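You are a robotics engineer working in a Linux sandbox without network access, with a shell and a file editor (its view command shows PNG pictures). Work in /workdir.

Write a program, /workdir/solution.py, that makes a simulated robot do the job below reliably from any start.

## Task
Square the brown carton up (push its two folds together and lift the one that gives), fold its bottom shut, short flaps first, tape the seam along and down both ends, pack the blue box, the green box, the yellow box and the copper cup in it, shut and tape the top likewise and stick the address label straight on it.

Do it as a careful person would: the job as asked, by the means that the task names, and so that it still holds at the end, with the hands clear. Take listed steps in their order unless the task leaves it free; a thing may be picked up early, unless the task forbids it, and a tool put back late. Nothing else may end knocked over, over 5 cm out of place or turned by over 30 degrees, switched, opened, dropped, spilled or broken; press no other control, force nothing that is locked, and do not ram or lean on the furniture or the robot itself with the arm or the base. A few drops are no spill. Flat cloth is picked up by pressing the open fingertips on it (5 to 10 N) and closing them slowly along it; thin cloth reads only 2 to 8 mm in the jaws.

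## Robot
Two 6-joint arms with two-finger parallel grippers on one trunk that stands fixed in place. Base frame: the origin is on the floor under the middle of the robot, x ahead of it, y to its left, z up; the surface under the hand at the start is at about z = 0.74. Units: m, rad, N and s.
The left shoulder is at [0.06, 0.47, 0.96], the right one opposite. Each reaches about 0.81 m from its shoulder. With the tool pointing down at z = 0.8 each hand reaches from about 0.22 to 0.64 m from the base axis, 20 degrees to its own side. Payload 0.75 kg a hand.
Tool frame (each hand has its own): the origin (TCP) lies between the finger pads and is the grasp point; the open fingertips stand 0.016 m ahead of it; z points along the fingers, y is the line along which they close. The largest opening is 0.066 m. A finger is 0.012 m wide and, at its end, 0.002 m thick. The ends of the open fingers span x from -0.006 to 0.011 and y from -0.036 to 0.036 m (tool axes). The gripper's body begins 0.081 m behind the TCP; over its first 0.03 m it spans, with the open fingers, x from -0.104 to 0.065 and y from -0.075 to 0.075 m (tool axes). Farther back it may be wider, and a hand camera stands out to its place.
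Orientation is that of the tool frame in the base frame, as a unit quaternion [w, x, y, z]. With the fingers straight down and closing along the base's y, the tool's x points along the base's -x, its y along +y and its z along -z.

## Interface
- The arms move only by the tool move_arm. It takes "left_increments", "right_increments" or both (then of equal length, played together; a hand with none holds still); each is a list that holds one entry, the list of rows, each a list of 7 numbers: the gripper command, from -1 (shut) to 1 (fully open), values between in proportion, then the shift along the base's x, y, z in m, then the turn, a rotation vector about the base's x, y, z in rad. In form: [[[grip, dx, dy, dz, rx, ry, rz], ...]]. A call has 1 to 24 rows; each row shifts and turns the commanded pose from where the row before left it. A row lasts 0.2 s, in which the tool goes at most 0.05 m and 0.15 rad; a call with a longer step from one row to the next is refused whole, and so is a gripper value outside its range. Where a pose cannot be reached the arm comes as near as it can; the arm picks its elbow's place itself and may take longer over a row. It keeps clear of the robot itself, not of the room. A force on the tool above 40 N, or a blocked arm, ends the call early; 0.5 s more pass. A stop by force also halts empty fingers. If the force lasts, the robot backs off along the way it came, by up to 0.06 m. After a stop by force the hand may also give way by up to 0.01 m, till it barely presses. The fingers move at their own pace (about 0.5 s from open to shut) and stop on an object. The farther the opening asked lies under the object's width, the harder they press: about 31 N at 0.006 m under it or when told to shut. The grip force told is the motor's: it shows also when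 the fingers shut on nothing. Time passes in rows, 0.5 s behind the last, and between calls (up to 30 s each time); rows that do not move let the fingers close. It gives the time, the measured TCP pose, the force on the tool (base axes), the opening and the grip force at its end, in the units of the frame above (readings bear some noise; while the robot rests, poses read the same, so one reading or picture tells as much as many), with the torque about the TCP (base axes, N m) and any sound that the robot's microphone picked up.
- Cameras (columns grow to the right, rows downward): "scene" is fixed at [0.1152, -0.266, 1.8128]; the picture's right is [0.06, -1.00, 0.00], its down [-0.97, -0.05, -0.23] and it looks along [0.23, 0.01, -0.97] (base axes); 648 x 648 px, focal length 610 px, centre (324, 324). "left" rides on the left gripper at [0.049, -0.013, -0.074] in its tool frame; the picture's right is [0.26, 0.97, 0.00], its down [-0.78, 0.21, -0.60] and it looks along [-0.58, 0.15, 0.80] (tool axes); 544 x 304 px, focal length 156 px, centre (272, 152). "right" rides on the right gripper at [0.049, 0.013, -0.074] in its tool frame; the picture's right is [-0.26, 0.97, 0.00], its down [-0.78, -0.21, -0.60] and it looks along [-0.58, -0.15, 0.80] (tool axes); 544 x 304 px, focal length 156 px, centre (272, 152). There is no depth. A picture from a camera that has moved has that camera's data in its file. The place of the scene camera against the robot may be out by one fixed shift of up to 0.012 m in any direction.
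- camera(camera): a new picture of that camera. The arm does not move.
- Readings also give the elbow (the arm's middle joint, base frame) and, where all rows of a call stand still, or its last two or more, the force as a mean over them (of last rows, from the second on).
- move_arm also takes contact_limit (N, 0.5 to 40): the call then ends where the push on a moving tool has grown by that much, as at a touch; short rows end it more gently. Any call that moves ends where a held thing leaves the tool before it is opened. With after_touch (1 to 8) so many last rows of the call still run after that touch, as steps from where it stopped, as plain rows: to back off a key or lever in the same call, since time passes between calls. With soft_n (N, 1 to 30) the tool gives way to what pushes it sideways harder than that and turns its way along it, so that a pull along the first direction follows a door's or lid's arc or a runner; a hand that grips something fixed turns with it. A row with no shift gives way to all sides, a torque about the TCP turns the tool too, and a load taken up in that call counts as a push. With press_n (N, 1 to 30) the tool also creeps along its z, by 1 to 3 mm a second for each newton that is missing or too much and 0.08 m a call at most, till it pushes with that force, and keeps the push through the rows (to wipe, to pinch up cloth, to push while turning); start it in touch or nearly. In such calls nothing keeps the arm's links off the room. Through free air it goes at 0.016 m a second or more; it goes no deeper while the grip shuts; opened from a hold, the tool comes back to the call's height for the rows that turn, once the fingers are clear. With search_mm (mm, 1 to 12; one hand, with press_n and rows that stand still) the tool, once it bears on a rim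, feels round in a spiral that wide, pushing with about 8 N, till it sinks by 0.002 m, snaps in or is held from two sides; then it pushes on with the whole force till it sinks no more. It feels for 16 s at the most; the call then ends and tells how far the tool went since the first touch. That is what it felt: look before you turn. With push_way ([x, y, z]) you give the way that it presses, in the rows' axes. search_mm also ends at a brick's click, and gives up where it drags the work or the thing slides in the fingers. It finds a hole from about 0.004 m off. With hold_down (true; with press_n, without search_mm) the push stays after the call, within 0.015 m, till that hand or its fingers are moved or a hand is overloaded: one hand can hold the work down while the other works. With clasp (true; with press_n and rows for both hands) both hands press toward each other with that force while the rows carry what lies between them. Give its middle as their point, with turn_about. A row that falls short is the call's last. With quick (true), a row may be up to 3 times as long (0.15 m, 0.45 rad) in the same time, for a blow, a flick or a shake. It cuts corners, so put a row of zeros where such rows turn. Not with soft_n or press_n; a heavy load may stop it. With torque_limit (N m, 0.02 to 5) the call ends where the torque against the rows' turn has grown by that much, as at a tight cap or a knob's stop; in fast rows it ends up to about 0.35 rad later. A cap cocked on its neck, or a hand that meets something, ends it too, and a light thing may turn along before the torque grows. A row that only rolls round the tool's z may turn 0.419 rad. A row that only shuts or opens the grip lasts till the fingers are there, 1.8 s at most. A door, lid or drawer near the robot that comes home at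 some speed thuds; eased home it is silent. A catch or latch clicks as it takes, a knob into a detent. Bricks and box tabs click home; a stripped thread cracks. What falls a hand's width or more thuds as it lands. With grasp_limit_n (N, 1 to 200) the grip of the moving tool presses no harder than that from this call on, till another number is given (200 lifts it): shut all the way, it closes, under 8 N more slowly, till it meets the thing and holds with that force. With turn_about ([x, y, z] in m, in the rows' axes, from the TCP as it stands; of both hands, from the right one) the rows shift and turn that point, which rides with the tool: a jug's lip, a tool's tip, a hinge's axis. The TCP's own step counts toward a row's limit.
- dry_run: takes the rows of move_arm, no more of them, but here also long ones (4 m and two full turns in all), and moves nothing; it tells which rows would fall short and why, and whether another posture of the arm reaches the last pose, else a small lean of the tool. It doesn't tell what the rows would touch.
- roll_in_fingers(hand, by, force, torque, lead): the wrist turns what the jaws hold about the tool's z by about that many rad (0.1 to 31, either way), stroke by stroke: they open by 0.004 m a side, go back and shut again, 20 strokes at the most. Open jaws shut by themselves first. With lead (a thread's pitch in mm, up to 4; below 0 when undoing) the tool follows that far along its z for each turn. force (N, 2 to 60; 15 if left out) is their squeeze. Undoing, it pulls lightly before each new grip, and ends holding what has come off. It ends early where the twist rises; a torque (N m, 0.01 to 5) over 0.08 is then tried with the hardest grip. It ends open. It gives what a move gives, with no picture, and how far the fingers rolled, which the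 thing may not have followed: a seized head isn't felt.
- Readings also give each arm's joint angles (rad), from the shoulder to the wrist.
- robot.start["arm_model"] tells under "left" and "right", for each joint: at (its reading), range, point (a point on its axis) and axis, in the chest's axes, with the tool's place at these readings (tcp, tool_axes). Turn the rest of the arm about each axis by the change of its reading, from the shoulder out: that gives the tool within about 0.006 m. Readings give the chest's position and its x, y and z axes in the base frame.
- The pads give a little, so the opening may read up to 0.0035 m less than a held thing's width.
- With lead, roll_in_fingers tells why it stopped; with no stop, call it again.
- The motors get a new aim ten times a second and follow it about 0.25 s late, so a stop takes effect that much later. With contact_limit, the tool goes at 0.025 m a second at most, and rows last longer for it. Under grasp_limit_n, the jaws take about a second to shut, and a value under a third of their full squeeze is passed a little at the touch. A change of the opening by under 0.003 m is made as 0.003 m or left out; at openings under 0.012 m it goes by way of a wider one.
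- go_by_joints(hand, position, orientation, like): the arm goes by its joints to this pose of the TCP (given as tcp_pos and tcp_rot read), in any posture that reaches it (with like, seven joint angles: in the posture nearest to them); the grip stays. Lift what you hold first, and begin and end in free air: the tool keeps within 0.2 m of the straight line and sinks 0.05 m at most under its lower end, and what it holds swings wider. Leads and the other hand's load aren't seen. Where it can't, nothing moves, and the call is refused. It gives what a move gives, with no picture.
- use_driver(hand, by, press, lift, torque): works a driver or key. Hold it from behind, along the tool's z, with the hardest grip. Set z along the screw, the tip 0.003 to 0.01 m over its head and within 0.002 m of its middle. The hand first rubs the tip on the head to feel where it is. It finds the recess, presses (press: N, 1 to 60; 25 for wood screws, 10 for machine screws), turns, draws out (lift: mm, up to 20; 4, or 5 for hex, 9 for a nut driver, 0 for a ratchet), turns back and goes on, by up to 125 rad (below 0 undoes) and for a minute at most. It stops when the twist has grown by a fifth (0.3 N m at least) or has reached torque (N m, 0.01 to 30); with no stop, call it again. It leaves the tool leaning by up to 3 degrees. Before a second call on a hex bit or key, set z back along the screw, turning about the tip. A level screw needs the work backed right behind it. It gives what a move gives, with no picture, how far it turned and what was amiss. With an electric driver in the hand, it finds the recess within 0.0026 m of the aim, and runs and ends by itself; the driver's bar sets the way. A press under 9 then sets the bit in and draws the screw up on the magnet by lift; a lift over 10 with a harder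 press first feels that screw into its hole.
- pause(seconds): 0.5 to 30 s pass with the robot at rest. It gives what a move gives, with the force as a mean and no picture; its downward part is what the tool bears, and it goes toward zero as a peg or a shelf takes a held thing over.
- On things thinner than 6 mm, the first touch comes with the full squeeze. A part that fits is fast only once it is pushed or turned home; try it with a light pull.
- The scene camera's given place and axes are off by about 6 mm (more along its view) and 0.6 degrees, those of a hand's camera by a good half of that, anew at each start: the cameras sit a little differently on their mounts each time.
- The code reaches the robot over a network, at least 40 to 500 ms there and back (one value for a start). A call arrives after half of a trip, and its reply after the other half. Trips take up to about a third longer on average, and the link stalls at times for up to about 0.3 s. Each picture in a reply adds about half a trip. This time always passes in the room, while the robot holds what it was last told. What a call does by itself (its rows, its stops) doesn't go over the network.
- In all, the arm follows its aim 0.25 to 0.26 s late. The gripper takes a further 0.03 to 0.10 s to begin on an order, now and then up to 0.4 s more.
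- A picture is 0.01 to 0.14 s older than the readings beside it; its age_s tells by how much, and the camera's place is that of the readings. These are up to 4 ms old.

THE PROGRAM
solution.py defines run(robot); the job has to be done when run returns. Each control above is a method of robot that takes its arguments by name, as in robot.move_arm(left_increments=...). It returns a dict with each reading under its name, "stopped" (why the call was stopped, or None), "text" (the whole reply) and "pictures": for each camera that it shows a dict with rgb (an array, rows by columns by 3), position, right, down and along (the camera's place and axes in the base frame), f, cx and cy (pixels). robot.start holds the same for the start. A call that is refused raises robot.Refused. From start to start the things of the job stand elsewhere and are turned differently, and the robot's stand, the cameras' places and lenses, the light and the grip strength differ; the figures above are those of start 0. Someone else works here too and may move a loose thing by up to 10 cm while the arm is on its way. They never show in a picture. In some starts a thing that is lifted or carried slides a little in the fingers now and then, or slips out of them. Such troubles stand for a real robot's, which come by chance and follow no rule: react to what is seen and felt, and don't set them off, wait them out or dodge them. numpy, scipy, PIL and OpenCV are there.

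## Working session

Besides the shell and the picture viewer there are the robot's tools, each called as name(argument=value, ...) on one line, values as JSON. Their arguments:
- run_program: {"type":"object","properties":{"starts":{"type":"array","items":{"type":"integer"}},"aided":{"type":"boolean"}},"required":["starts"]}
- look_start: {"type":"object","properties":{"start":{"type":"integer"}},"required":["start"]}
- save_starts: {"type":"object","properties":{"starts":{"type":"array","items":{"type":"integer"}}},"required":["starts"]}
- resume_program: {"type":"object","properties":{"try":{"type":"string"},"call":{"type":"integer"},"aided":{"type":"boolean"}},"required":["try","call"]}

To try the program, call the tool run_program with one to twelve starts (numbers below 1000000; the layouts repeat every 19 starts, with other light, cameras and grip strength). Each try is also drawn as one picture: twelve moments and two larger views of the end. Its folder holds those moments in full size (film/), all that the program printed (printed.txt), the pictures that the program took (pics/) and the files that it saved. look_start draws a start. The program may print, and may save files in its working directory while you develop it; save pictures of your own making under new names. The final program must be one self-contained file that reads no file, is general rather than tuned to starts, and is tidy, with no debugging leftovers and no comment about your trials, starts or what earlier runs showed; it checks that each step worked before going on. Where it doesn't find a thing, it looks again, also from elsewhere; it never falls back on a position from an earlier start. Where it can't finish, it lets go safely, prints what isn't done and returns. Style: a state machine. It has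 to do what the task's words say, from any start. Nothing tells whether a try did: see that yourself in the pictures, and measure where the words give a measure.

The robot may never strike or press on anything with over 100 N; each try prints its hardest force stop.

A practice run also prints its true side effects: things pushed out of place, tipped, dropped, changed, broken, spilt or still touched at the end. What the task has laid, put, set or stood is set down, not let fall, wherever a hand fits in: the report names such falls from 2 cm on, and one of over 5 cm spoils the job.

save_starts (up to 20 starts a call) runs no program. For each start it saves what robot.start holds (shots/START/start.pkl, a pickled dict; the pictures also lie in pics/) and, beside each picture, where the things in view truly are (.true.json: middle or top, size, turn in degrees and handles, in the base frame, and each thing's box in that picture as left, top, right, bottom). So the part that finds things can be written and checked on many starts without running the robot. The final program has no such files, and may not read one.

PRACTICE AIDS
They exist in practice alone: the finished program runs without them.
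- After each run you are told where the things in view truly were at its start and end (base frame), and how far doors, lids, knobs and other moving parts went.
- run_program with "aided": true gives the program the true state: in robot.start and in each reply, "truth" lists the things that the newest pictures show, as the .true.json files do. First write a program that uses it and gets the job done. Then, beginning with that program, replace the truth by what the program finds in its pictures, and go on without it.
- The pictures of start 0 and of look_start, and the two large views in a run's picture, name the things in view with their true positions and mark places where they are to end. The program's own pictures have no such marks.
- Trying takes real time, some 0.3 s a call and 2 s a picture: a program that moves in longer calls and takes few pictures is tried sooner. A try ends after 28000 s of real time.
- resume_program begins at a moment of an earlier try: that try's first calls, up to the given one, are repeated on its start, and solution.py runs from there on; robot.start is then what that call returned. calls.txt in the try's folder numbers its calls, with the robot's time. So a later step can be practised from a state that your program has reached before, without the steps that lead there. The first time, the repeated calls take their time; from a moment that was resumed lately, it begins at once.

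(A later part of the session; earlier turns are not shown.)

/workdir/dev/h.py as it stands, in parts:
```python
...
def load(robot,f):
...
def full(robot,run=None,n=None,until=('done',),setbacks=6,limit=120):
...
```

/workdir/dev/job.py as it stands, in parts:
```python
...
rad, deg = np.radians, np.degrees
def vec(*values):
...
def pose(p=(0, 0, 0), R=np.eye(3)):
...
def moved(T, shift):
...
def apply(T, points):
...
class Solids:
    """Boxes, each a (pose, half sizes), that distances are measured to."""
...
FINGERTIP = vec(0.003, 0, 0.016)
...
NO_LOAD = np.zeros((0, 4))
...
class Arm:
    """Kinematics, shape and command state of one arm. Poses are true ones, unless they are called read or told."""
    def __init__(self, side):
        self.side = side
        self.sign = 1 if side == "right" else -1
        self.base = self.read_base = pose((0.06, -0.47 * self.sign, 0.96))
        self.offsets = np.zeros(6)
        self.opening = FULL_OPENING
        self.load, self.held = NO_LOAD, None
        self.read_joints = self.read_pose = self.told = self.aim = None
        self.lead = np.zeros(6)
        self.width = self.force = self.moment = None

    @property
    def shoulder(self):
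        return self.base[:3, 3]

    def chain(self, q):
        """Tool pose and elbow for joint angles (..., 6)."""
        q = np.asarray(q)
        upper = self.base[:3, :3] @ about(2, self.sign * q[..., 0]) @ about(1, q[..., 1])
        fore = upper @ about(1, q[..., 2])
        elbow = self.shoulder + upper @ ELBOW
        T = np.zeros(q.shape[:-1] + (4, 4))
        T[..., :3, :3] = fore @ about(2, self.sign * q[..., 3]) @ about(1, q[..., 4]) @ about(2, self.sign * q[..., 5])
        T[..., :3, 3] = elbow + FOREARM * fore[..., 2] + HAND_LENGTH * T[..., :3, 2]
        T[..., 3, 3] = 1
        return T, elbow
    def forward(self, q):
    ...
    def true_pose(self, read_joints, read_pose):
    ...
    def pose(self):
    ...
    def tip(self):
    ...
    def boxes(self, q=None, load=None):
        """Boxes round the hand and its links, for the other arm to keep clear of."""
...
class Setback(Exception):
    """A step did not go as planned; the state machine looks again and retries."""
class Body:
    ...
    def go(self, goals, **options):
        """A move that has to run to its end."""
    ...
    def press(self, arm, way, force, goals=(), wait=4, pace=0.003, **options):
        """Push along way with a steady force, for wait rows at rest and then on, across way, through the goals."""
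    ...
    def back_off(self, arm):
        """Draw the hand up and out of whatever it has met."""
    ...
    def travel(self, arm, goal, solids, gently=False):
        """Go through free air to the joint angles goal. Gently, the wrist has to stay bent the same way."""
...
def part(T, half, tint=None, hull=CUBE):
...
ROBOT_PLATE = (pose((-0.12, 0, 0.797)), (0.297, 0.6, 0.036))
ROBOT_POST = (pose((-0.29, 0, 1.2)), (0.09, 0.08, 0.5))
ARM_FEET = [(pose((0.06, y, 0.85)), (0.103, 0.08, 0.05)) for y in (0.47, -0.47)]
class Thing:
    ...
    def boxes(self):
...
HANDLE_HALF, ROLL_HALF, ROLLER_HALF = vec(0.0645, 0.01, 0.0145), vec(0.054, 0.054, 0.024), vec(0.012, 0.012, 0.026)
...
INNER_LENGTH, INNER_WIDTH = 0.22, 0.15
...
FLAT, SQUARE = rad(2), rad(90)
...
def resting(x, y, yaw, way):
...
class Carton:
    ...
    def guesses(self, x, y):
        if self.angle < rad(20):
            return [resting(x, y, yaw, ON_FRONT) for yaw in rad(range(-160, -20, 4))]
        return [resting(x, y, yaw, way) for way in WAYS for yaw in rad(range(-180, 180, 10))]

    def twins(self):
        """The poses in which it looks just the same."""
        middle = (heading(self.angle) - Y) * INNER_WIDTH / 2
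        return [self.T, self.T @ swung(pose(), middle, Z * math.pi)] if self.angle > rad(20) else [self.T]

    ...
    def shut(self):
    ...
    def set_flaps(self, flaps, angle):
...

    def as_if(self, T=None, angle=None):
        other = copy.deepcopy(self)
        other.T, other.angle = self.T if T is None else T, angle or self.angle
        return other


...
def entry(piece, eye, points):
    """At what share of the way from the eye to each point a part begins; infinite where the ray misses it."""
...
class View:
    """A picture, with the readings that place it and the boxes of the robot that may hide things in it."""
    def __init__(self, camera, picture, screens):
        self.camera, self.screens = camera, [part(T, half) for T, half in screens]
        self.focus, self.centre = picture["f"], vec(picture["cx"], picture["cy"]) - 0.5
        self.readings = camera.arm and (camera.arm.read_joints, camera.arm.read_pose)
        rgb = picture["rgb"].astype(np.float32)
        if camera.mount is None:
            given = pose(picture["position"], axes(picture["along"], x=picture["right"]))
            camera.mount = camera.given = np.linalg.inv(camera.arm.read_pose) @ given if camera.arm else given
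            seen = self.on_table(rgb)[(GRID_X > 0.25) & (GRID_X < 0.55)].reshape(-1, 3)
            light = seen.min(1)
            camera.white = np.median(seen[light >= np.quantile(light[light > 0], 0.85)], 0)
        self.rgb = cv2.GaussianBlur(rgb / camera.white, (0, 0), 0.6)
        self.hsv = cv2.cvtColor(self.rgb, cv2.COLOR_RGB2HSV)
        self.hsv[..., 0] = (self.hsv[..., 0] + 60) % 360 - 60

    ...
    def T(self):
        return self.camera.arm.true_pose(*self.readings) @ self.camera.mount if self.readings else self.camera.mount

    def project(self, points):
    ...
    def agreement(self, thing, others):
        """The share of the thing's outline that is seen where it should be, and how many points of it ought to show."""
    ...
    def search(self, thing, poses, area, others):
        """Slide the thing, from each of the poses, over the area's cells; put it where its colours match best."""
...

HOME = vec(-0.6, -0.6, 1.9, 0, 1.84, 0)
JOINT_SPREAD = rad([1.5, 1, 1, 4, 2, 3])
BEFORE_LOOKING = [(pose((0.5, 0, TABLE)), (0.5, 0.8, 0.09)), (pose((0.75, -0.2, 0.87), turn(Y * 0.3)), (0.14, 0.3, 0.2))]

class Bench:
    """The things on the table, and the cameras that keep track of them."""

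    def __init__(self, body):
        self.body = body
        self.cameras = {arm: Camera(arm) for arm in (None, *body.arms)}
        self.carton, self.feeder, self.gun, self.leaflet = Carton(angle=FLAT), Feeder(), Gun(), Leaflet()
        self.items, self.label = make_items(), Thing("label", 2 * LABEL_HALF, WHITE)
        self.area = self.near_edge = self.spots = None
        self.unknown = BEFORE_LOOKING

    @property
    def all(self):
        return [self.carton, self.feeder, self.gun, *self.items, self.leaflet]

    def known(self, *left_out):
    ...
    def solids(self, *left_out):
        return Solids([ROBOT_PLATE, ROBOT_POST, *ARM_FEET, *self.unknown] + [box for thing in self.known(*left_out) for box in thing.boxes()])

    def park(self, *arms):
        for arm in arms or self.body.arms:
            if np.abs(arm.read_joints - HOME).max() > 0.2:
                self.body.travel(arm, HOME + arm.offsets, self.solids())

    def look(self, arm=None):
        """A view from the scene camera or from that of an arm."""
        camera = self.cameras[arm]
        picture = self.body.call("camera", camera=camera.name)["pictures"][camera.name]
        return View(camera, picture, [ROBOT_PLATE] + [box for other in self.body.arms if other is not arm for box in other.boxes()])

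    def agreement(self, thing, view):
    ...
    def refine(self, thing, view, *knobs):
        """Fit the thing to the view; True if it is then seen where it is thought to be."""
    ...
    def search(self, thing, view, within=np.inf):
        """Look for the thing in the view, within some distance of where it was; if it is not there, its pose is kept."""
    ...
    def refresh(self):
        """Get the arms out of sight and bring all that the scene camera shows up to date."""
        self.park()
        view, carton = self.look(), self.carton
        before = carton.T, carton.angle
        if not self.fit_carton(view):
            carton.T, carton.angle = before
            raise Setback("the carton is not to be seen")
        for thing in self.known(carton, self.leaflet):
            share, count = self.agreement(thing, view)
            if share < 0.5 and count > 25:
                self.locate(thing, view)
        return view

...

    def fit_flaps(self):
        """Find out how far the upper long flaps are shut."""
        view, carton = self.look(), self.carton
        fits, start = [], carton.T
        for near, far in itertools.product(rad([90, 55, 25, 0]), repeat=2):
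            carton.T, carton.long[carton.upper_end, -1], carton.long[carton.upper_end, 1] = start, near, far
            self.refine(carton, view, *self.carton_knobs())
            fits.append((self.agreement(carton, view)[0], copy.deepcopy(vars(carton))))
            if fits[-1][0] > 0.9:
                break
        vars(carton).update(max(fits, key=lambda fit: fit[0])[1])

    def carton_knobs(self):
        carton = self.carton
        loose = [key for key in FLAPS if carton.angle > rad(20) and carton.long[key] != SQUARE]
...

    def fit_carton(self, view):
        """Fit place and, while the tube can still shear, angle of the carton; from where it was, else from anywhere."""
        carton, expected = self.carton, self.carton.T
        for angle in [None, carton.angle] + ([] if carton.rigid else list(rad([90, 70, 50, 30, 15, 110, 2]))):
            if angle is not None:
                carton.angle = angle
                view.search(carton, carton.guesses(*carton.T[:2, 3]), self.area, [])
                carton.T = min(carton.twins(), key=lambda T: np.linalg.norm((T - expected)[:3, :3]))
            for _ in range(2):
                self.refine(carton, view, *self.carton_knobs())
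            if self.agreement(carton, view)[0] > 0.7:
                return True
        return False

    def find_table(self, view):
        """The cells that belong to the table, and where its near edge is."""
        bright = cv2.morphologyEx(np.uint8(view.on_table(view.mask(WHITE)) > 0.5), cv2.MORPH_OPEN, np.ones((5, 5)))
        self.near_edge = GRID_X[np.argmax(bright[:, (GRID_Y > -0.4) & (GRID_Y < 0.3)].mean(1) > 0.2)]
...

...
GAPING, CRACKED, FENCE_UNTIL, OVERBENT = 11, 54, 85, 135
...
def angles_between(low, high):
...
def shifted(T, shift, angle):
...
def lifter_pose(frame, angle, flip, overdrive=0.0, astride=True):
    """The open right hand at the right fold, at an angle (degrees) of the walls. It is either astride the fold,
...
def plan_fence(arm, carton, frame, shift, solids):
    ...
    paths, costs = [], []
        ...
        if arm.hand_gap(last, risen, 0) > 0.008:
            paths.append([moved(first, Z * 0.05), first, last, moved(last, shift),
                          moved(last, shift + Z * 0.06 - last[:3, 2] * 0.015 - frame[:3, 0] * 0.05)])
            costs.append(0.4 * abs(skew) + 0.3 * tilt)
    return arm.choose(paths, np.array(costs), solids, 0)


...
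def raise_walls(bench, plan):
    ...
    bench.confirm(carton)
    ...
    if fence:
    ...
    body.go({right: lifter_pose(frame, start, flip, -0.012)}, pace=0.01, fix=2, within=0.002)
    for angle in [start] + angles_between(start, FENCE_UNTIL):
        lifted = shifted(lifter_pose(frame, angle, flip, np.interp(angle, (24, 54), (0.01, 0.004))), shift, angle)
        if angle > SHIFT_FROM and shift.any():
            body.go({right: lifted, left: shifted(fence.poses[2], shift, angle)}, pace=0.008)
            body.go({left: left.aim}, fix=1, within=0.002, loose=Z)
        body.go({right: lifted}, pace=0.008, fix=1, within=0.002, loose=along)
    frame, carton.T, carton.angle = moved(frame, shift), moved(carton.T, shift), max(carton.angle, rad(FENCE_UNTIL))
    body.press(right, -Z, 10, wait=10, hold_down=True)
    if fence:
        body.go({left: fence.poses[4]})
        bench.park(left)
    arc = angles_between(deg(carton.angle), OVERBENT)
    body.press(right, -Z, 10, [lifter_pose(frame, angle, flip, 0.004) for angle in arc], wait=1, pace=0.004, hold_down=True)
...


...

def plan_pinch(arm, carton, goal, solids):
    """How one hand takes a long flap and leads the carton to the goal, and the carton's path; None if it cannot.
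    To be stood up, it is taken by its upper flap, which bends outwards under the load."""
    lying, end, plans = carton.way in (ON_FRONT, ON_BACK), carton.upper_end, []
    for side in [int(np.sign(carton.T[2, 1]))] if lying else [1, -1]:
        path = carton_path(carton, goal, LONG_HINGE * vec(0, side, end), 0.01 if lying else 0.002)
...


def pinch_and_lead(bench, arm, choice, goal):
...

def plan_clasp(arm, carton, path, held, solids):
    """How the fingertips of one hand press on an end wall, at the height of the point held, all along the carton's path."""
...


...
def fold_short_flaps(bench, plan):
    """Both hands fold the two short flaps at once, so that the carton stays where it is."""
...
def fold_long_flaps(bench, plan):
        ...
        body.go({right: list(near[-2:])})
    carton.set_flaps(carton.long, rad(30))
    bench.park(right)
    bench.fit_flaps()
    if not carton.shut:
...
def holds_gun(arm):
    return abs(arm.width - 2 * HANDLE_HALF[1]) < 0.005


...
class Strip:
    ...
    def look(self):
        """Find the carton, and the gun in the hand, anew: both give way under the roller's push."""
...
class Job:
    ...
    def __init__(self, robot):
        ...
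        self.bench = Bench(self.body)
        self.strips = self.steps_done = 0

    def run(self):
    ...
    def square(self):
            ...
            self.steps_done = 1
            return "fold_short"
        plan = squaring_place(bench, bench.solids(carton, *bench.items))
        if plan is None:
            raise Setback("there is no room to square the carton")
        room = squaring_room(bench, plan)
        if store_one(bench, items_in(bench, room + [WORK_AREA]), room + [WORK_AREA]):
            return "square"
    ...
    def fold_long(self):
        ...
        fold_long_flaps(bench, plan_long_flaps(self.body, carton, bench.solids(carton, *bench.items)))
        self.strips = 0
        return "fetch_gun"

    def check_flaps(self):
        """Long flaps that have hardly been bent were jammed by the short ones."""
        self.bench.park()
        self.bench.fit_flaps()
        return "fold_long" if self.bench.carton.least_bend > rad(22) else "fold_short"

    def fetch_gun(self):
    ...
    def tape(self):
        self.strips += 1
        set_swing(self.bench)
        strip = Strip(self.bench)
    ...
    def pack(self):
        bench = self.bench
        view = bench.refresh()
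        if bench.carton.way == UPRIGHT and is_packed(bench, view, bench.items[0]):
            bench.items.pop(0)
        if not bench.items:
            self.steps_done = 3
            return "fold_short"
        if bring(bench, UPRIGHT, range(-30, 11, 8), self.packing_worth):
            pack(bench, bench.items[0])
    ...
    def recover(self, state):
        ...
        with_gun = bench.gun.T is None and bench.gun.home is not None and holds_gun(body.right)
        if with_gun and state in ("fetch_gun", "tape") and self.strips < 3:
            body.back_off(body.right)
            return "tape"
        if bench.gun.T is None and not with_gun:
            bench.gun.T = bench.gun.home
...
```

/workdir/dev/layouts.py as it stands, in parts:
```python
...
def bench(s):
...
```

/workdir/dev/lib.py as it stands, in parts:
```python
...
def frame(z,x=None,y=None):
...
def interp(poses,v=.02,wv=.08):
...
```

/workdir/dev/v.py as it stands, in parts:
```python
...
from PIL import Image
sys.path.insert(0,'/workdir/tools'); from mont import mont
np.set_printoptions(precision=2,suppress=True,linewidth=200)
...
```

resume_program(try="127_start63", call=159, aided=true)

```text
start 63: the program ran to its end; ended at 441 s after 85 calls; force stops 0; side effects: none; picture: runs/131_start63/film.png
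truly, at the start (base frame, m): brown carton middle [0.404, -0.076, 0.742], turned -85.0 degrees; blue box middle [0.508, 0.161, 0.756], turned -2.0 degrees; brown carton inside top [0.359, -0.08, 0.818], turned -85.0 degrees; green box middle [0.279, 0.096, 0.754], turned -139.0 degrees; yellow box middle [0.394, 0.172, 0.752], turned 152.0 degrees; copper cup middle [0.222, 0.193, 0.761], turned -90.0 degrees; address label middle [0.4, 0.306, 0.815], turned -93.0 degrees; brown carton left bottom flap middle [0.316, -0.048, 0.748], turned to 0.0 degrees (shut 90.0, open 0.0); brown carton front bottom flap middle [0.315, -0.084, 0.742], turned to 0.0 degrees (shut 90.0, open 0.0); brown carton left wall middle [0.401, -0.041, 0.748], turned to 2.0 degrees (shut 90.0, open 0.0); brown carton back bottom flap middle [0.328, -0.233, 0.751], turned to 0.0 degrees (shut 90.0, open 0.0); brown carton back wall middle [0.416, -0.225, 0.751], turned to 178.0 degrees (shut 90.0, open 0.0); brown carton left top flap middle [0.486, -0.034, 0.748], turned to 0.0 degrees (shut 90.0, open 0.0); brown carton front top flap middle [0.492, -0.069, 0.742], turned to 0.0 degrees (shut 90.0, open 0.0); label feeder middle [0.426, 0.305, 0.777], turned -93.0 degrees; brown carton back top flap middle [0.505, -0.218, 0.751], turned to 0.0 degrees (shut 90.0, open 0.0)
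truly, at the end (base frame, m): brown carton middle [0.425, 0.143, 0.742], turned -104.0 degrees; blue box middle [0.546, 0.268, 0.756], turned 11.0 degrees; brown carton inside top [0.382, 0.154, 0.818], turned -104.0 degrees; green box middle [0.546, 0.317, 0.754], turned -167.0 degrees; yellow box middle [0.293, 0.277, 0.752], turned -1.0 degrees; copper cup middle [0.222, 0.193, 0.761], turned -90.0 degrees; address label middle [0.405, 0.324, 0.815], turned -101.0 degrees; brown carton right wall middle [0.38, -0.034, 0.762], turned to 15.6 degrees (shut 90.0, open 0.0); brown carton back wall middle [0.389, 0.003, 0.786], turned to 164.4 degrees (shut 90.0, open 0.0); brown carton right bottom flap middle [0.297, -0.013, 0.762], turned to -0.0 degrees (shut 90.0, open 0.0); brown carton right top flap middle [0.462, -0.055, 0.762], turned to -0.0 degrees (shut 90.0, open 0.0); brown carton back bottom flap middle [0.303, 0.025, 0.786], turned to 0.0 degrees (shut 90.0, open 0.0); brown carton back top flap middle [0.475, -0.019, 0.786], turned to 0.0 degrees (shut 90.0, open 0.0); red tape gun middle [0.375, -0.423, 0.769], turned 1.0 degrees; brown carton front bottom flap middle [0.339, 0.165, 0.742], turned to 0.0 degrees (shut 90.0, open 0.0); brown carton front top flap middle [0.511, 0.121, 0.742], turned to 0.1 degrees (shut 90.0, open 0.0)
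truly, parts that move: brown carton left bottom flap turns from 90 (shut) to 0 (open) degrees: 0 at the start, 0 to 0.9 on the way, 0.9 at the end; brown carton front bottom flap turns from 90 (shut) to 0 (open) degrees: 0 at the start, 0 to 0.2 on the way, 0 at the end; brown carton left wall turns from 90 (shut) to 0 (open) degrees: 2 at the start, 2 to 73.5 on the way, 15.6 at the end; brown carton back bottom flap turns from 90 (shut) to 0 (open) degrees: 0 at the start, 0 to 0 on the way, 0 at the end; brown carton back wall turns from 90 (shut) to 0 (open) degrees: 178 at the start, 106.5 to 178 on the way, 164.4 at the end; brown carton left top flap turns from 90 (shut) to 0 (open) degrees: 0 at the start, 0 to 0 on the way, 0 at the end; brown carton front top flap turns from 90 (shut) to 0 (open) degrees: 0 at the start, 0 to 0.1 on the way, 0.1 at the end; brown carton back top flap turns from 90 (shut) to 0 (open) degrees: 0 at the start, 0 to 0 on the way, 0 at the end
```

```bash
cd /workdir; cat runs/131_start63/log.txt | cut -c1-150; echo; grep -n 'press\|shift' runs/130_start73/log.txt | cut -c1-150; sed -n '22,45p' runs/130_start73/log.txt | cut -c1-150
```

```text
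shift -0,-0,0 aside -0,-35,0 fence z 68,-18,-71 flip 1
0 171 R 589,-129,362 F 1,2,0 | L -10,-35,50 F -7,-7,2 | a 2 c 0,0,0 y-93 t0
1 173 R 589,-130,362 F 1,3,-0 | L -9,-34,5 F 3,3,3 | a 2 c 0,0,0 y-93 t0
2 174 R 589,-130,362 F 1,2,0 | L -9,-34,1 F -2,-1,10 | a 2 c 0,0,0 y-93 t0
3 180 R 380,-34,69 F 1,-0,2 | L -9,-34,1 F -4,-3,12 | a 2 c 0,0,0 y-93 t0
4 184 R 378,-35,12 F -1,2,3 | L -9,-34,1 F -4,-2,11 | a 2 c 0,0,0 y-93 t0
5 185 R 378,-35,10 F 1,-0,5 | L -9,-34,1 F -4,-3,11 | a 2 c 0,0,0 y-93 t0
6 188 R 371,-34,9 F 0,-3,1 | L -9,-34,1 F -4,-3,12 | a 2 c 0,0,0 y-93 t0
7 189 R 365,-35,9 F 4,-6,3 | L -9,-34,1 F -5,-3,12 | a 2 c -5,2,0 y-94 t0
8 191 R 363,-33,9 F 15,-1,7 | L -10,-34,1 F -8,-3,14 | a 2 c -6,2,0 y-94 t0
9 193 R 363,-33,18 F 8,5,-7 | L -11,-33,1 F -7,-3,12 | a 5 c -6,3,1 y-94 t0
10 195 R 361,-35,29 F 11,-1,-7 | L -11,-33,1 F -6,-2,12 | a 8 c -6,2,1 y-94 t0
11 196 R 359,-35,39 F 13,-1,-6 | L -11,-33,1 F -5,-2,12 | a 13 c -6,2,0 y-94 t0
12 197 R 356,-34,50 F 12,-2,-6 | L -11,-33,1 F -6,-2,12 | a 18 c -6,2,0 y-94 t0
13 199 R 350,-33,66 F 10,3,-2 | L -11,-33,1 F -6,-2,12 | a 24 c -6,3,0 y-94 t0
14 200 R 342,-35,82 F 6,-0,-5 | L -11,-33,1 F -5,-2,12 | a 32 c -5,2,0 y-94 t0
15 201 R 329,-34,103 F 5,-0,-5 | L -11,-33,1 F -5,-1,12 | a 40 c -4,2,1 y-94 t1
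16 202 R 306,-33,124 F 4,-0,-4 | L -11,-33,1 F -5,-3,11 | a 53 c -4,2,1 y-94 t0
17 203 R 305,-33,125 F 2,1,-4 | L -8,-30,3 F -3,1,9 | a 55 c -3,5,2 y-95 t1
18 205 R 329,-32,107 F 1,3,2 | L -7,-30,3 F -4,-1,9 | a 41 c -3,4,3 y-95 t2
19 207 R 349,-35,78 F -2,1,4 | L -7,-30,3 F -2,-0,9 | a 18 c -2,3,0 y-94 t0
20 208 R 364,-36,54 F -1,1,4 | L -7,-30,3 F -3,-1,10 | a 18 c -2,3,0 y-94 t0
21 209 R 382,-37,48 F -1,2,3 | L -7,-30,3 F -2,-0,10 | a 18 c -2,3,0 y-94 t0
22 211 R 364,-35,37 F -2,2,4 | L -7,-30,3 F -2,-1,10 | a 18 c -2,3,0 y-94 t0
23 213 R 347,-36,35 F 5,-5,1 | L -8,-30,3 F -3,-1,9 | a 21 c -4,4,0 y-94 t0
24 215 R 342,-35,50 F -1,3,-6 | L -8,-30,3 F -2,-0,10 | a 27 c -4,4,0 y-94 t0
25 216 R 335,-36,67 F 2,-0,-7 | L -8,-30,3 F -2,-0,10 | a 31 c -4,4,2 y-94 t1
26 217 R 322,-34,87 F 2,-0,-7 | L -8,-30,3 F -4,0,10 | a 40 c -3,4,3 y-94 t2
27 219 R 301,-34,111 F 1,1,-5 | L -8,-30,3 F -2,-0,11 | a 47 c -3,4,8 y-94 t4
28 221 R 271,-33,132 F 1,1,4 | L -7,-30,3 F -3,-1,10 | a 60 c -2,5,11 y-94 t6
29 223 R 253,-32,140 F 16,-5,10 | L -9,-29,3 F -5,-0,11 | a 68 c -3,5,11 y-93 t6
30 225 R 236,-30,145 F 16,3,20 | L -13,-24,3 F -11,2,15 | a 74 c -7,7,12 y-93 t6
  press True 378,-67,754 -94.0 7 [73]
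31 227 R 230,-43,125 F -1,2,3 | L -69,-35,58 F 6,7,-7 | a 44 c -81,4,11 y-96 t6
  press True 425,141,742 -105.0 0 [10]
32 237 R 143,-33,113 F -7,6,-3 | L -513,-211,363 F -2,1,1 | a 16 c -219,41,0 y-104 t0
33 239 R 167,-37,125 F -8,7,-2 | L -513,-211,363 F -1,1,1 | a 16 c -219,41,0 y-104 t0
34 240 R 188,-35,135 F -7,5,-2 | L -513,-211,363 F -0,0,0 | a 16 c -219,41,0 y-104 t0
35 242 R 213,-35,141 F -2,4,-1 | L -513,-211,363 F -0,1,-0 | a 16 c -219,41,0 y-104 t0
36 243 R 234,-35,139 F -6,5,-2 | L -513,-211,363 F -1,1,-0 | a 16 c -219,41,0 y-104 t0
37 244 R 256,-36,201 F -0,-0,-5 | L -513,-211,363 F -0,2,0 | a 16 c -219,41,0 y-104 t0

1:shift 0,-0,0 aside -0,-35,0 fence z 71,0,-71 flip 0
33:  press True 441,-190,742 -85.0 0 [89]
35:  press True 441,-190,742 -85.0 0 [135]
20 298 R 363,-34,54 F 0,3,5 | L -6,-30,4 F 5,4,6 | a 20 c 0,0,0 y-85 t0
21 299 R 381,-37,48 F -1,-3,2 | L -6,-30,4 F 4,4,4 | a 20 c 0,0,0 y-85 t0
22 301 R 362,-35,39 F -1,1,3 | L -6,-30,4 F 5,5,6 | a 20 c 0,0,0 y-85 t0
23 303 R 349,-36,37 F 8,2,0 | L -6,-30,4 F 2,3,6 | a 21 c 0,0,0 y-85 t0
24 305 R 344,-40,47 F 6,-3,-4 | L -6,-30,4 F 1,2,7 | a 26 c 0,0,0 y-85 t0
25 307 R 333,-36,68 F 5,0,-2 | L -6,-30,4 F 2,2,6 | a 35 c 0,0,0 y-85 t0
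26 309 R 318,-35,88 F 2,-2,-7 | L -6,-30,4 F 2,2,5 | a 44 c 0,0,0 y-85 t0
27 310 R 298,-33,109 F 2,-1,-6 | L -6,-30,4 F 2,3,5 | a 52 c 0,0,0 y-85 t0
28 312 R 271,-31,128 F 2,11,-1 | L -7,-30,4 F -1,2,7 | a 64 c 0,0,0 y-85 t0
29 314 R 252,-33,136 F 5,1,1 | L -7,-29,4 F -2,0,9 | a 73 c 0,0,0 y-85 t0
30 316 R 229,-35,142 F 3,-10,-0 | L -8,-28,4 F -2,1,8 | a 84 c 0,0,0 y-85 t0
  press True 441,-190,742 -85.0 0 [89]
31 318 R 225,-30,130 F 3,-1,14 | L -70,-37,55 F 10,7,-6 | a 89 c 0,0,0 y-85 t0
  press True 441,-190,742 -85.0 0 [135]
32 326 R 148,-35,109 F -5,10,-2 | L -672,-183,362 F -1,2,0 | a 122 c 0,0,0 y-85 t0
33 327 R 167,-36,124 F -4,11,-3 | L -672,-183,362 F -0,2,1 | a 111 c 0,0,0 y-85 t0
34 328 R 188,-35,133 F -3,10,-2 | L -672,-183,362 F -0,1,0 | a 100 c 0,0,0 y-85 t0
35 329 R 210,-34,137 F -2,10,-2 | L -672,-183,362 F -2,2,0 | a 94 c 0,0,0 y-85 t0
36 330 R 234,-34,139 F -3,11,-3 | L -672,-183,362 F -0,2,-0 | a 93 c 0,0,0 y-85 t0
37 331 R 255,-37,199 F -0,-0,-6 | L -672,-183,362 F -1,2,0 | a 93 c 0,0,0 y-85 t0
```

```bash
cd /workdir
grep -v '^    [0-9]* \[' runs/127_start64/log.txt | grep -n 'seen\|>\|SETBACK\|!' | cut -c1-170 | tail -32
```

```text
9:    143 seen C(359,-224) y-82 r90 a2/2 s0,0,0,0 l0,0,0,0 [] err cart(-19,-36;16)
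10:  > 143 raise_walls
11:  ! 203 move_arm stopped in row 3 (left hand): the force on the tool passed its limit at 40 N (the readings []
12:  SETBACK 203 a move was stopped ['square', 'g', 'raise_walls', 'go']
13:  ! 207 move_arm stopped in row 4 (left hand): the force on the tool passed its limit at 40 N (the readings []
15:    220 seen C(362,-229) y-87 r90 a18/18 s0,0,0,0 l0,0,0,0 [] err cart(-1,-3;-1)
16:  > 220 take right blue box
18:    250 seen C(362,-229) y-87 r90 a18/18 s0,0,0,0 l0,0,0,0 [] err cart(-1,-3;-1)
19:  > 250 take left blue box
21:    281 seen C(362,-229) y-87 r90 a18/18 s0,0,0,0 l0,0,0,0 [] err cart(-1,-3;-1)
22:  > 281 raise_walls
23:  ! 312 move_arm stopped in row 3 (left hand): the force on the tool passed its limit at 40 N (the readings []
24:  SETBACK 312 a move was stopped ['square', 'g', 'raise_walls', 'go']
26:    328 seen C(362,-197) y-89 r90 a21/21 s0,0,0,0 l0,-0,-0,1 [] err cart(0,-4;-1)
27:  > 328 slide right carton
29:    344 seen C(362,-198) y-88 r90 a6/6 s0,0,0,0 l0,0,0,1 [] err cart(0,-4;-0)
30:  > 344 slide right carton
32:    360 seen C(352,-226) y-80 r90 a3/2 s0,0,0,0 l0,0,0,1 [] err cart(-0,-4;-0)
33:  > 360 raise_walls
34:  ! 424 move_arm stopped in row 2 (left hand): the force on the tool passed its limit at 40 N (the readings []
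35:  SETBACK 424 a move was stopped ['square', 'g', 'raise_walls', 'go']
36:  ! 428 move_arm stopped in row 4 (left hand): the force on the tool passed its limit at 40 N (the readings []
38:    441 seen C(365,-240) y-73 r90 a21/22 s0,0,0,0 l1,-1,0,1 [] err cart(-0,-4;-1)
39:  > 441 raise_walls
41:    509 seen C(375,-266) y-73 r90 a93/93 s0,0,0,0 l1,-1,0,1 [] err cart(-1,-3;-1)
43:    510 seen C(375,-266) y-73 r90 a93/93 s0,0,0,0 l1,-0,-0,1 [] err cart(-1,-3;-1)
44:  > 510 pinch_and_lead right
46:    550 seen C(344,-254) y-93 r0 a90/90 s0,0,0,0 l-1,1,1,1 [] err cart(0,-4;-0)
47:  > 550 pinch_and_lead right
49:    576 seen C(339,-159) y-53 r0 a80/80 s0,0,0,0 l-2,-0,0,1 [] err cart(0,-4;-0)
51:    619 seen C(339,-159) y-53 r0 a80/65 s90,90,0,0 l-0,1,-4,1 [] err cart(-50,18;-44)
52:  SETBACK 619 the carton is not to be seen ['fold_long', 'refresh', 'refresh']
```

```bash
cd /workdir; cat > /tmp/cam.py <<'E'
from job import *
import glob, json
np.set_printoptions(precision=2,suppress=True,linewidth=200)
cams={}
for f in glob.glob('runs/*/pics/00[0-9]_scene.json')+glob.glob('shots/*/pics/*scene.json')+glob.glob('start*/pics/000_scene.json'):
    d=json.load(open(f)); n=int(re.findall(r'start(\d+)|shots/(\d+)',f)[0][0] or re.findall(r'shots/(\d+)',f)[0]); cams[n]=np.array(d['position'])
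pts=np.array(list(itertools.product(np.arange(.25,.62,.04),np.arange(-.45,.33,.04),(.75,.9))))
def hidden(arm,q,eye):
    h=np.zeros(len(pts),bool)
    for T,half in arm.boxes(q): h|=entry(part(T,half),eye,pts)<1
    return h.mean()
arms=[Arm('left'),Arm('right')]
C=[vec(a,b,c,0,d,0) for a in(-.6,-1.0,-1.4,-1.8,-.2) for b,c in((-.6,1.9),(-1.0,2.3),(-1.3,2.5),(-.3,2.1)) for d in[math.pi-b-c]]
for q in C[:4]: print(q,arms[1].forward(q)[:3,3],arms[1].chain(q)[1])
for n,e in sorted(cams.items()):
    o=[]
    for a in arms:
        h=np.array([hidden(a,q,e) for q in C]); i=np.argmin(h+.002*np.arange(len(C))/4)
        o.append(f"{h[0]:.2f}->{h[i]:.2f} {C[i][:3] if i else ''}")
    if not all(x.startswith('0.00') for x in o): print(n,e,*o,sep=' | ')
print(len(cams))
E
tools/py /tmp/cam.py
```

```text
[-0.6  -0.6   1.9   0.    1.84  0.  ] [ 0.2  -0.57  1.12] [-0.04 -0.4   1.24]
[-0.6  -1.    2.3   0.    1.84  0.  ] [ 0.12 -0.51  1.05] [-0.12 -0.35  1.17]
[-0.6  -1.3   2.5   0.    1.94  0.  ] [ 0.07 -0.47  1.01] [-0.17 -0.32  1.1 ]
[-0.6  -0.3   2.1   0.    1.34  0.  ] [ 0.27 -0.62  1.  ] [ 0.03 -0.45  1.26]
58 | [ 0.17 -0.72  1.4 ] | 0.00->0.00  | 0.81->0.00 [-0.6 -1.3  2.5]
73 | [ 0.33 -0.79  1.53] | 0.00->0.00  | 0.01->0.00 [-0.6 -1.   2.3]
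40
```

```bash
cd /workdir; cat >> /tmp/cam.py <<'E'
print(np.array(sorted(cams.values(),key=lambda e:e[2]))[:9].tolist())
C=[vec(a,b,c,0,math.pi-b-c,0) for a in(-.6,0,-1.2,.6,-1.8,-2.4) for b,c in((-.6,1.9),(-.7,2.25),(-.35,2.2))]
for q in C[:3]: print(q,arms[1].forward(q)[:3,3],arms[1].chain(q)[1])
for e in [cams[58],cams[73],vec(.1,-.6,1.4),vec(.05,-.45,1.5),vec(.25,-.75,1.35),vec(0,-.7,1.5),vec(.1,-.8,1.45)]:
    print(e,' '.join(f'{100*hidden(arms[1],q,e):2.0f}'+' |'*(i%3==2) for i,q in enumerate(C)))
E
tools/py /tmp/cam.py | tail -11
```

```text
[[0.169, -0.7233, 1.3959], [0.3298, -0.7916, 1.5328], [0.097, 0.4066, 1.547], [0.1436, -0.4907, 1.5913], [0.1058, 0.2117, 1.6979], [0.0878, -0.2968, 1.698], [0.0457, 0.1565, 1.7082], [0.2563, -0.3349, 1.7094], [0.0086, -0.01, 1.7155]]
[-0.6  -0.6   1.9   0.    1.84  0.  ] [ 0.2  -0.57  1.12] [-0.04 -0.4   1.24]
[-0.6  -0.7   2.25  0.    1.59  0.  ] [ 0.19 -0.56  1.03] [-0.06 -0.39  1.23]
[-0.6  -0.35  2.2   0.    1.29  0.  ] [ 0.26 -0.61  0.98] [ 0.02 -0.44  1.26]
[ 0.17 -0.72  1.4 ] 82 38 50 | 56 50 72 |  1  0  0 | 21 24 44 |  0  0  0 |  3  8  0 |
[ 0.33 -0.79  1.53]  2  0  3 | 10  4 22 |  0  0  0 |  1  2 14 |  0  0  0 |  0  0  0 |
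[ 0.1 -0.6  1.4] 100 46 38 | 89 78 68 | 68  6  4 | 58 56 59 |  0  0  0 | 35 40 11 |
[ 0.05 -0.45  1.5 ]  2  0  0 | 18 12 12 |  0  0  0 | 54 29 34 |  9  8  4 | 22 24  5 |
[ 0.25 -0.75  1.35] 44  8 36 | 17 21 65 |  0  0  0 |  3  5 29 |  0  0  0 |  0  0  0 |
[ 0.  -0.7  1.5] 84 53 55 | 78 61 62 | 77 32 35 | 58 52 53 | 37 22 20 | 42 43 26 |
[ 0.1  -0.8   1.45] 82 55 63 | 55 59 71 | 50 13 13 | 30 33 48 |  0  0  0 | 13 17  2 |
```

```bash
cd /workdir; cat > /tmp/e1.py <<'E'
import sys; sys.path.insert(0,'/workdir/tools'); from sub import *
sub('58','''            paths.append([moved(first, Z * 0.05), first, last, moved(last, shift),
                          moved(last, shift + Z * 0.06 - last[:3, 2] * 0.015 - frame[:3, 0] * 0.05)])
''','''            paths.append([moved(first, Z * 0.05), first, last, moved(last, shift), moved(last, shift - frame[:3, 0] * 0.025),
                          moved(last, shift + Z * 0.06 - last[:3, 2] * 0.015 - frame[:3, 0] * 0.05)])
''','''    for angle in [start] + angles_between(start, FENCE_UNTIL):
        lifted = shifted(lifter_pose(frame, angle, flip, np.interp(angle, (24, 54), (0.01, 0.004))), shift, angle)
''','''    for angle in [start] + angles_between(start, FENCE_UNTIL):
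        # The hand sinks till its upper finger is on the top, which keeps the carton from tipping over the fence.
        overdrive, sunk = (np.interp(angle, (24, 50), span) for span in ((0.01, 0.004), (0, 0.009)))
        lifted = shifted(lifter_pose(frame, angle, flip, overdrive) @ pose(Z * sunk), shift, angle)
''','''    body.press(right, -Z, 10, wait=10, hold_down=True)
    if fence:
        body.go({left: fence.poses[4]})
        bench.park(left)
''','''    body.press(right, -Z, 14, wait=10, hold_down=True)
    if fence:
        body.go({left: list(fence.poses[4:])}, pace=0.01)
        bench.park(left)
    body.press(right, -Z, 12, wait=4, hold_down=True)
    if right.tip[2] < apply(lifter_pose(frame, deg(carton.angle), flip), FINGERTIP)[2] - 0.019:
        raise Setback("the carton has slipped from under the hand")
''')
sub('20','''        self.offsets = np.zeros(6)
''','''        self.offsets = np.zeros(6)
        self.home = None
''','''    @property
    def flipped(self):
''','''    @property
    def parked(self):
        return np.abs(self.read_joints - self.home).max() < 0.2

    @property
    def flipped(self):
''')
sub('55','''    if np.abs(arm.read_joints - HOME).max() > 0.2:
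''','''    if not arm.parked:
''')
sub('45','''        self.readings = camera.arm and (camera.arm.read_joints, camera.arm.read_pose)
''','''        self.readings, self.error = camera.arm and (camera.arm.read_joints, camera.arm.read_pose), pose()
''','''        return self.camera.arm.true_pose(*self.readings) @ self.camera.mount if self.readings else self.camera.mount
''','''        return self.camera.arm.true_pose(*self.readings) @ self.error @ self.camera.mount if self.readings else self.camera.mount
''')
sub('40','''        if self.angle < rad(20):
            return [resting(x, y, yaw, ON_FRONT) for yaw in rad(range(-160, -20, 4))]
''','''        if self.angle < rad(60):
            return [resting(x, y, yaw, ON_FRONT) for yaw in rad(range(-160, -20, 4))]
''','''Z * math.pi)] if self.angle > rad(20) else [self.T]''','''Z * math.pi)] if self.angle >= rad(60) else [self.T]''',
'''    def as_if(self, T=None, angle=None):
''','''    def with_flaps(self, long, near, far):
        """A copy whose upper long or short flaps stand at these angles."""
        other = self.as_if()
        (other.long if long else other.short).update({(self.upper_end, -1): near, (self.upper_end, 1): far})
        return other

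    def as_if(self, T=None, angle=None):
''')
s=open('/workdir/src/50_bench.py').read()
a=s.index('    def fit_flaps(self):'); b=s.index('    def carton_knobs'); c=s.index('    def fit_carton'); d=s.index('    def find_table')
s=s[:a]+'''    def fit_best(self, view, guesses, favour):
        """Fit the carton from each guess and keep the best fit, the first by some favour; tells how well it agrees."""
        carton, fits = self.carton, []
        for guess in guesses:
            vars(carton).update(vars(guess))
            for _ in range(2):
                self.refine(carton, view, *self.carton_knobs())
            fits.append((self.agreement(carton, view)[0] + (0 if fits else favour), carton.as_if()))
            if fits[-1][0] > 0.9:
                break
        share, best = max(fits, key=lambda fit: fit[0])
        vars(carton).update(vars(best))
        return share

    def fit_flaps(self, long=True):
        """Find out how far the upper long, or short, flaps are shut."""
        angles = itertools.product(rad([90, 55, 25, 0]), repeat=2)
        self.fit_best(self.look(), [self.carton.with_flaps(long, *pair) for pair in angles], 0.1)

'''+s[b:c]+'''    def fit_carton(self, view):
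        """Fit place and, while the tube can still shear, angle of the carton; from where it was, else from anywhere."""
        before = self.carton.as_if()

        def guesses():
            yield before.as_if()
            for angle in [before.angle] + ([] if before.rigid else list(rad([90, 70, 50, 30, 15, 110, 2]))):
                guess = before.as_if(angle=angle)
                view.search(guess, guess.guesses(*guess.T[:2, 3]), self.area, [])
                yield guess.as_if(min(guess.twins(), key=lambda T: np.linalg.norm((T - before.T)[:3, :3])))

        found = self.fit_best(view, guesses(), 0.1) > 0.7
        if not found:
            vars(self.carton).update(vars(before))
        return found

'''+s[d:]
open('/workdir/src/50_bench.py','w').write(s)
sub('50','''HOME = vec(-0.6, -0.6, 1.9, 0, 1.84, 0)
''','''HOMES = [vec(swing, pitch, bend, 0, math.pi - pitch - bend, 0)
         for swing, pitch, bend in ((-0.6, -0.6, 1.9), (-0.6, -0.7, 2.25), (-1.2, -0.7, 2.25), (-1.8, -0.7, 2.25))]
''','''class Bench:
''','''def choose_home(arm, eye):
    """The joint angles at which the idle arm hides the least of the table from the scene camera."""
    points = np.mgrid[0.25:0.62:0.04, -0.45:0.33:0.04, 0.75:0.91:0.15].reshape(3, -1).T
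    return min(HOMES, key=lambda q: np.any([entry(part(*box), eye, points) < 1 for box in arm.boxes(q)], 0).mean().round(2))


class Bench:
''','''        self.unknown = BEFORE_LOOKING

''','''        self.unknown = BEFORE_LOOKING
        self.eye = np.array(body.robot.start["pictures"]["scene"]["position"])
        for arm in body.arms:
            arm.home = choose_home(arm, self.eye)

''','''        return Solids([ROBOT_PLATE, ROBOT_POST, *ARM_FEET, *self.unknown] + [box for thing in self.known(*left_out) for box in thing.boxes()])
''','''        fixed = [ROBOT_PLATE, ROBOT_POST, *ARM_FEET, (pose(self.eye), np.full(3, 0.05)), *self.unknown]
        return Solids(fixed + [box for thing in self.known(*left_out) for box in thing.boxes()])
''','''            if np.abs(arm.read_joints - HOME).max() > 0.2:
                self.body.travel(arm, HOME + arm.offsets, self.solids())
''','''            if not arm.parked:
                self.body.travel(arm, arm.home + arm.offsets, self.solids())
''','''        return View(camera, picture, [ROBOT_PLATE] + [box for other in self.body.arms if other is not arm for box in other.boxes()])
''','''        screens = [box for other in self.body.arms if other is not arm for box in other.boxes(load=NO_LOAD)]
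        return View(camera, picture, [ROBOT_PLATE] + screens)
''','''        before = carton.T, carton.angle
        if not self.fit_carton(view):
            carton.T, carton.angle = before
''','''        if not self.fit_carton(view):
''')
sub('60','''def plan_pinch(arm, carton, goal, solids):
''','''def plan_pinch(arm, carton, goal, solids, sides=(1, -1)):
''','''if lying else [1, -1]:''','''if lying else sides:''','''def plan_clasp(''','''def true_up(bench):
    """Shear the standing tube back to square by one of its long walls; the other stays put on the table."""
    carton, solids = bench.carton, bench.solids(bench.carton)
    skew = X * INNER_WIDTH * math.cos(carton.angle)
    for arm, side in itertools.product(bench.body.arms[::-1], (-1, 1)):
        plan = plan_pinch(arm, carton, carton.T @ pose(-side * skew), solids, [side])
        if plan:
            pinch_and_lead(bench, arm, plan[0], carton.T @ pose(skew * (side < 0)))
            carton.angle = SQUARE
            return
    raise Setback("the carton stands askew")


def plan_clasp(''')
sub('62','''    carton.set_flaps(carton.long, rad(30))
    bench.park(right)
''','''    carton.set_flaps(carton.long, rad(30))
    bench.park(right)
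''')
sub('90','''            return "fold_short"
        fold_short_flaps(''','''            return "fold_short"
        if not carton.rigid and abs(deg(carton.angle) - 90.5) > 4 + self.trued:
            self.trued += 1
            true_up(bench)
            return "fold_short"
        fold_short_flaps(''','''        self.strips = self.steps_done = 0
''','''        self.trued = self.steps_done = 0
''','''        self.strips = 0
''','','''        self.strips += 1
''','','''        self.bench.park()
        self.bench.fit_flaps()
        return "fold_long" if self.bench.carton.least_bend > rad(22) else "fold_short"
''','''        bench = self.bench
        bench.park()
        bench.fit_flaps()
        if bench.carton.least_bend > rad(22):
            return "fold_long"
        bench.fit_flaps(long=False)
        return "fold_short"
''','''        if with_gun and state in ("fetch_gun", "tape") and self.strips < 3:
            body.back_off(body.right)
            return "tape"
''','''        if with_gun and state == "tape":
            body.back_off(body.right)
''')
sub('65','''    return abs(arm.width - 2 * HANDLE_HALF[1]) < 0.005
''','''    return -0.005 < arm.width - 2 * HANDLE_HALF[1] < 0.01
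''')
E
python3 /tmp/e1.py; grep -n "HOME" src/*.py dev/*.py tools/* 2>/dev/null | grep -v "dev/job.py" | cut -c1-140; sed -n 1,60p dev/v.py | cut -c1-220
```

```text
src/50_bench.py:3:HOMES = [vec(swing, pitch, bend, 0, math.pi - pitch - bend, 0)
src/50_bench.py:12:    return min(HOMES, key=lambda q: np.any([entry(part(*box), eye, points) < 1 for box in arm.boxes(q)], 0).mean().round(
dev/layouts.py:18:    for a in b.arms: a.read_joints=HOME.copy(); a.read_pose=a.reading(HOME); b.rebase(a)
dev/layouts.py:34:    for a in b.arms: a.read_joints=HOME.copy(); a.read_pose=a.reading(HOME); b.rebase(a)
dev/virtual.py:43:    for a in W.body.arms: a.offsets=rng.normal(0,1,6)*JOINT_SPREAD*.7*(seed>0); at(a,HOME); a.read_base=a.base; a.read_pos
from job import *
import pickle,time,sys
from PIL import Image
sys.path.insert(0,'/workdir/tools'); from mont import mont
np.set_printoptions(precision=2,suppress=True,linewidth=200)
def mm(v): return ','.join(f'{x*1000:.1f}' for x in np.ravel(v))
def draw(view,things,scale=2,reach=3,others=()):
    im=cv2.resize((view.rgb*200).clip(0,255).astype(np.uint8),None,fx=scale,fy=scale,interpolation=cv2.INTER_CUBIC)
    for t in things:
        oth=[p for o in (*things,*others) if o is not t for p in o.parts()]
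        for u in view.outline(t.parts(),oth)[2]: cv2.circle(im,tuple(np.int32((u+.5)*scale)),1,(255,0,255),-1)
        for u in view.edges(t.parts(),oth,reach).pixels: cv2.circle(im,tuple(np.int32((u+.5)*scale)),1,(0,255,0),-1)
    return im
def views_of(D):
    arms={s:Arm(s) for s in SIDES}; cams={'scene':Camera(),**{s:Camera(arms[s]) for s in SIDES}}; V=[]
    for d in D:
        for s,a in arms.items(): a.read_joints=d['q'][s]; a.read_pose=d['T'][s]; a.opening=d['w'][s]
        V.append(View(cams[d['cam']],d['P'],[ROBOT_PLATE]+[b for s,a in arms.items() if s!=d['cam'] for b in a.boxes()]))
    return arms,cams,V
def terr(t,Tt):
    n={'carton':'brown carton','tape gun':'red tape gun'}.get(t.name,t.name)
    if n not in Tt: return '-'
    off=90 if 'feeder' in n else 0
    return f"{t.name[:4]}({mm(t.T[:2,3]-Tt[n]['centre'][:2])};{deg(wrap(bearing(t.T[:3,0])-rad(Tt[n]['yaw']+off),math.pi)):.1f})"
def true_things(Tt):
    c=Tt['brown carton']; P={n:vec(*t['centre']) for n,t in Tt.items() if 'centre' in t}
    y0=rad(c['yaw']); C=Carton(angle=FLAT); C.T=resting(*c["centre"][:2],y0,ON_FRONT)
    nm={'brown carton':C.wall(True,-1),'brown carton back wall':C.wall(True,1),'brown carton left wall':C.wall(False,-1),'brown carton right wall':C.wall(False,1)}
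    for w,l,s in(('front',1,-1),('back',1,1),('left',0,-1),('right',0,1)):
        for e,en in((BOTTOM,'bottom'),(TOP,'top')): nm[f'brown carton {w} {en} flap']=C.flap(bool(l),e,s)@pose(Z*FLAP/2)
    A=np.array([(C.T@T)[:3,3] for n,T in nm.items() if n in P]); B=np.array([P[n] for n in nm if n in P])
    a,b=A-A.mean(0),B-B.mean(0); th=math.atan2(np.cross(a,b)[:,2].sum(),(a*b)[:,:2].sum())
    C.T=moved(swung(C.T,A.mean(0),Z*th),flat(B.mean(0)-A.mean(0))); C.res=apply(np.linalg.inv(C.T),B)-np.array([T[:3,3] for n,T in nm.items() if n in P])
    items=make_items()
    for i in items: i.T=i.at(*Tt[i.name]['centre'][:2],rad(Tt[i.name]['yaw']))
    F=Feeder(); t=Tt['label feeder']; F.T=F.at(*t['centre'][:2],rad(t['yaw']-90))
    G=Gun(); t=Tt['red tape gun']; G.T=G.at(*t['centre'][:2],rad(t['yaw']))
    return C,items,F,G
def mm(v): return ','.join(f'{x*1000:.0f}' for x in np.ravel(v))
def why(arm,path,solids,opening=None,load=NO_LOAD,fl=False):
    q,sp=arm.inverse(np.array(path),fl); q=np.unwrap(q,axis=0); g=arm.clearance(q,solids,opening,load)
    print(' spare',mm(sp),'\n gap',mm(g)); [print(f' q{i+1}',','.join(f'{v:.0f}' for v in deg(q[:,i]))) for i in(3,4,5)]
def off(run,n):
    import glob,pickle
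    return pickle.load(open(glob.glob(f'/workdir/runs/{run}*/ck_{n}.pkl')[0],'rb'))[0]
def vj(s,k): return pickle.load(open(f'/tmp/vj_{s}_{k}.pkl','rb'))
def desc(w): print(' '.join(f"{t.name[:4]}({mm(t.T[:2,3])};{deg(bearing(t.T[:3,0])):.0f})" for t in w.known()),'edge',mm([w.near_edge]))
```

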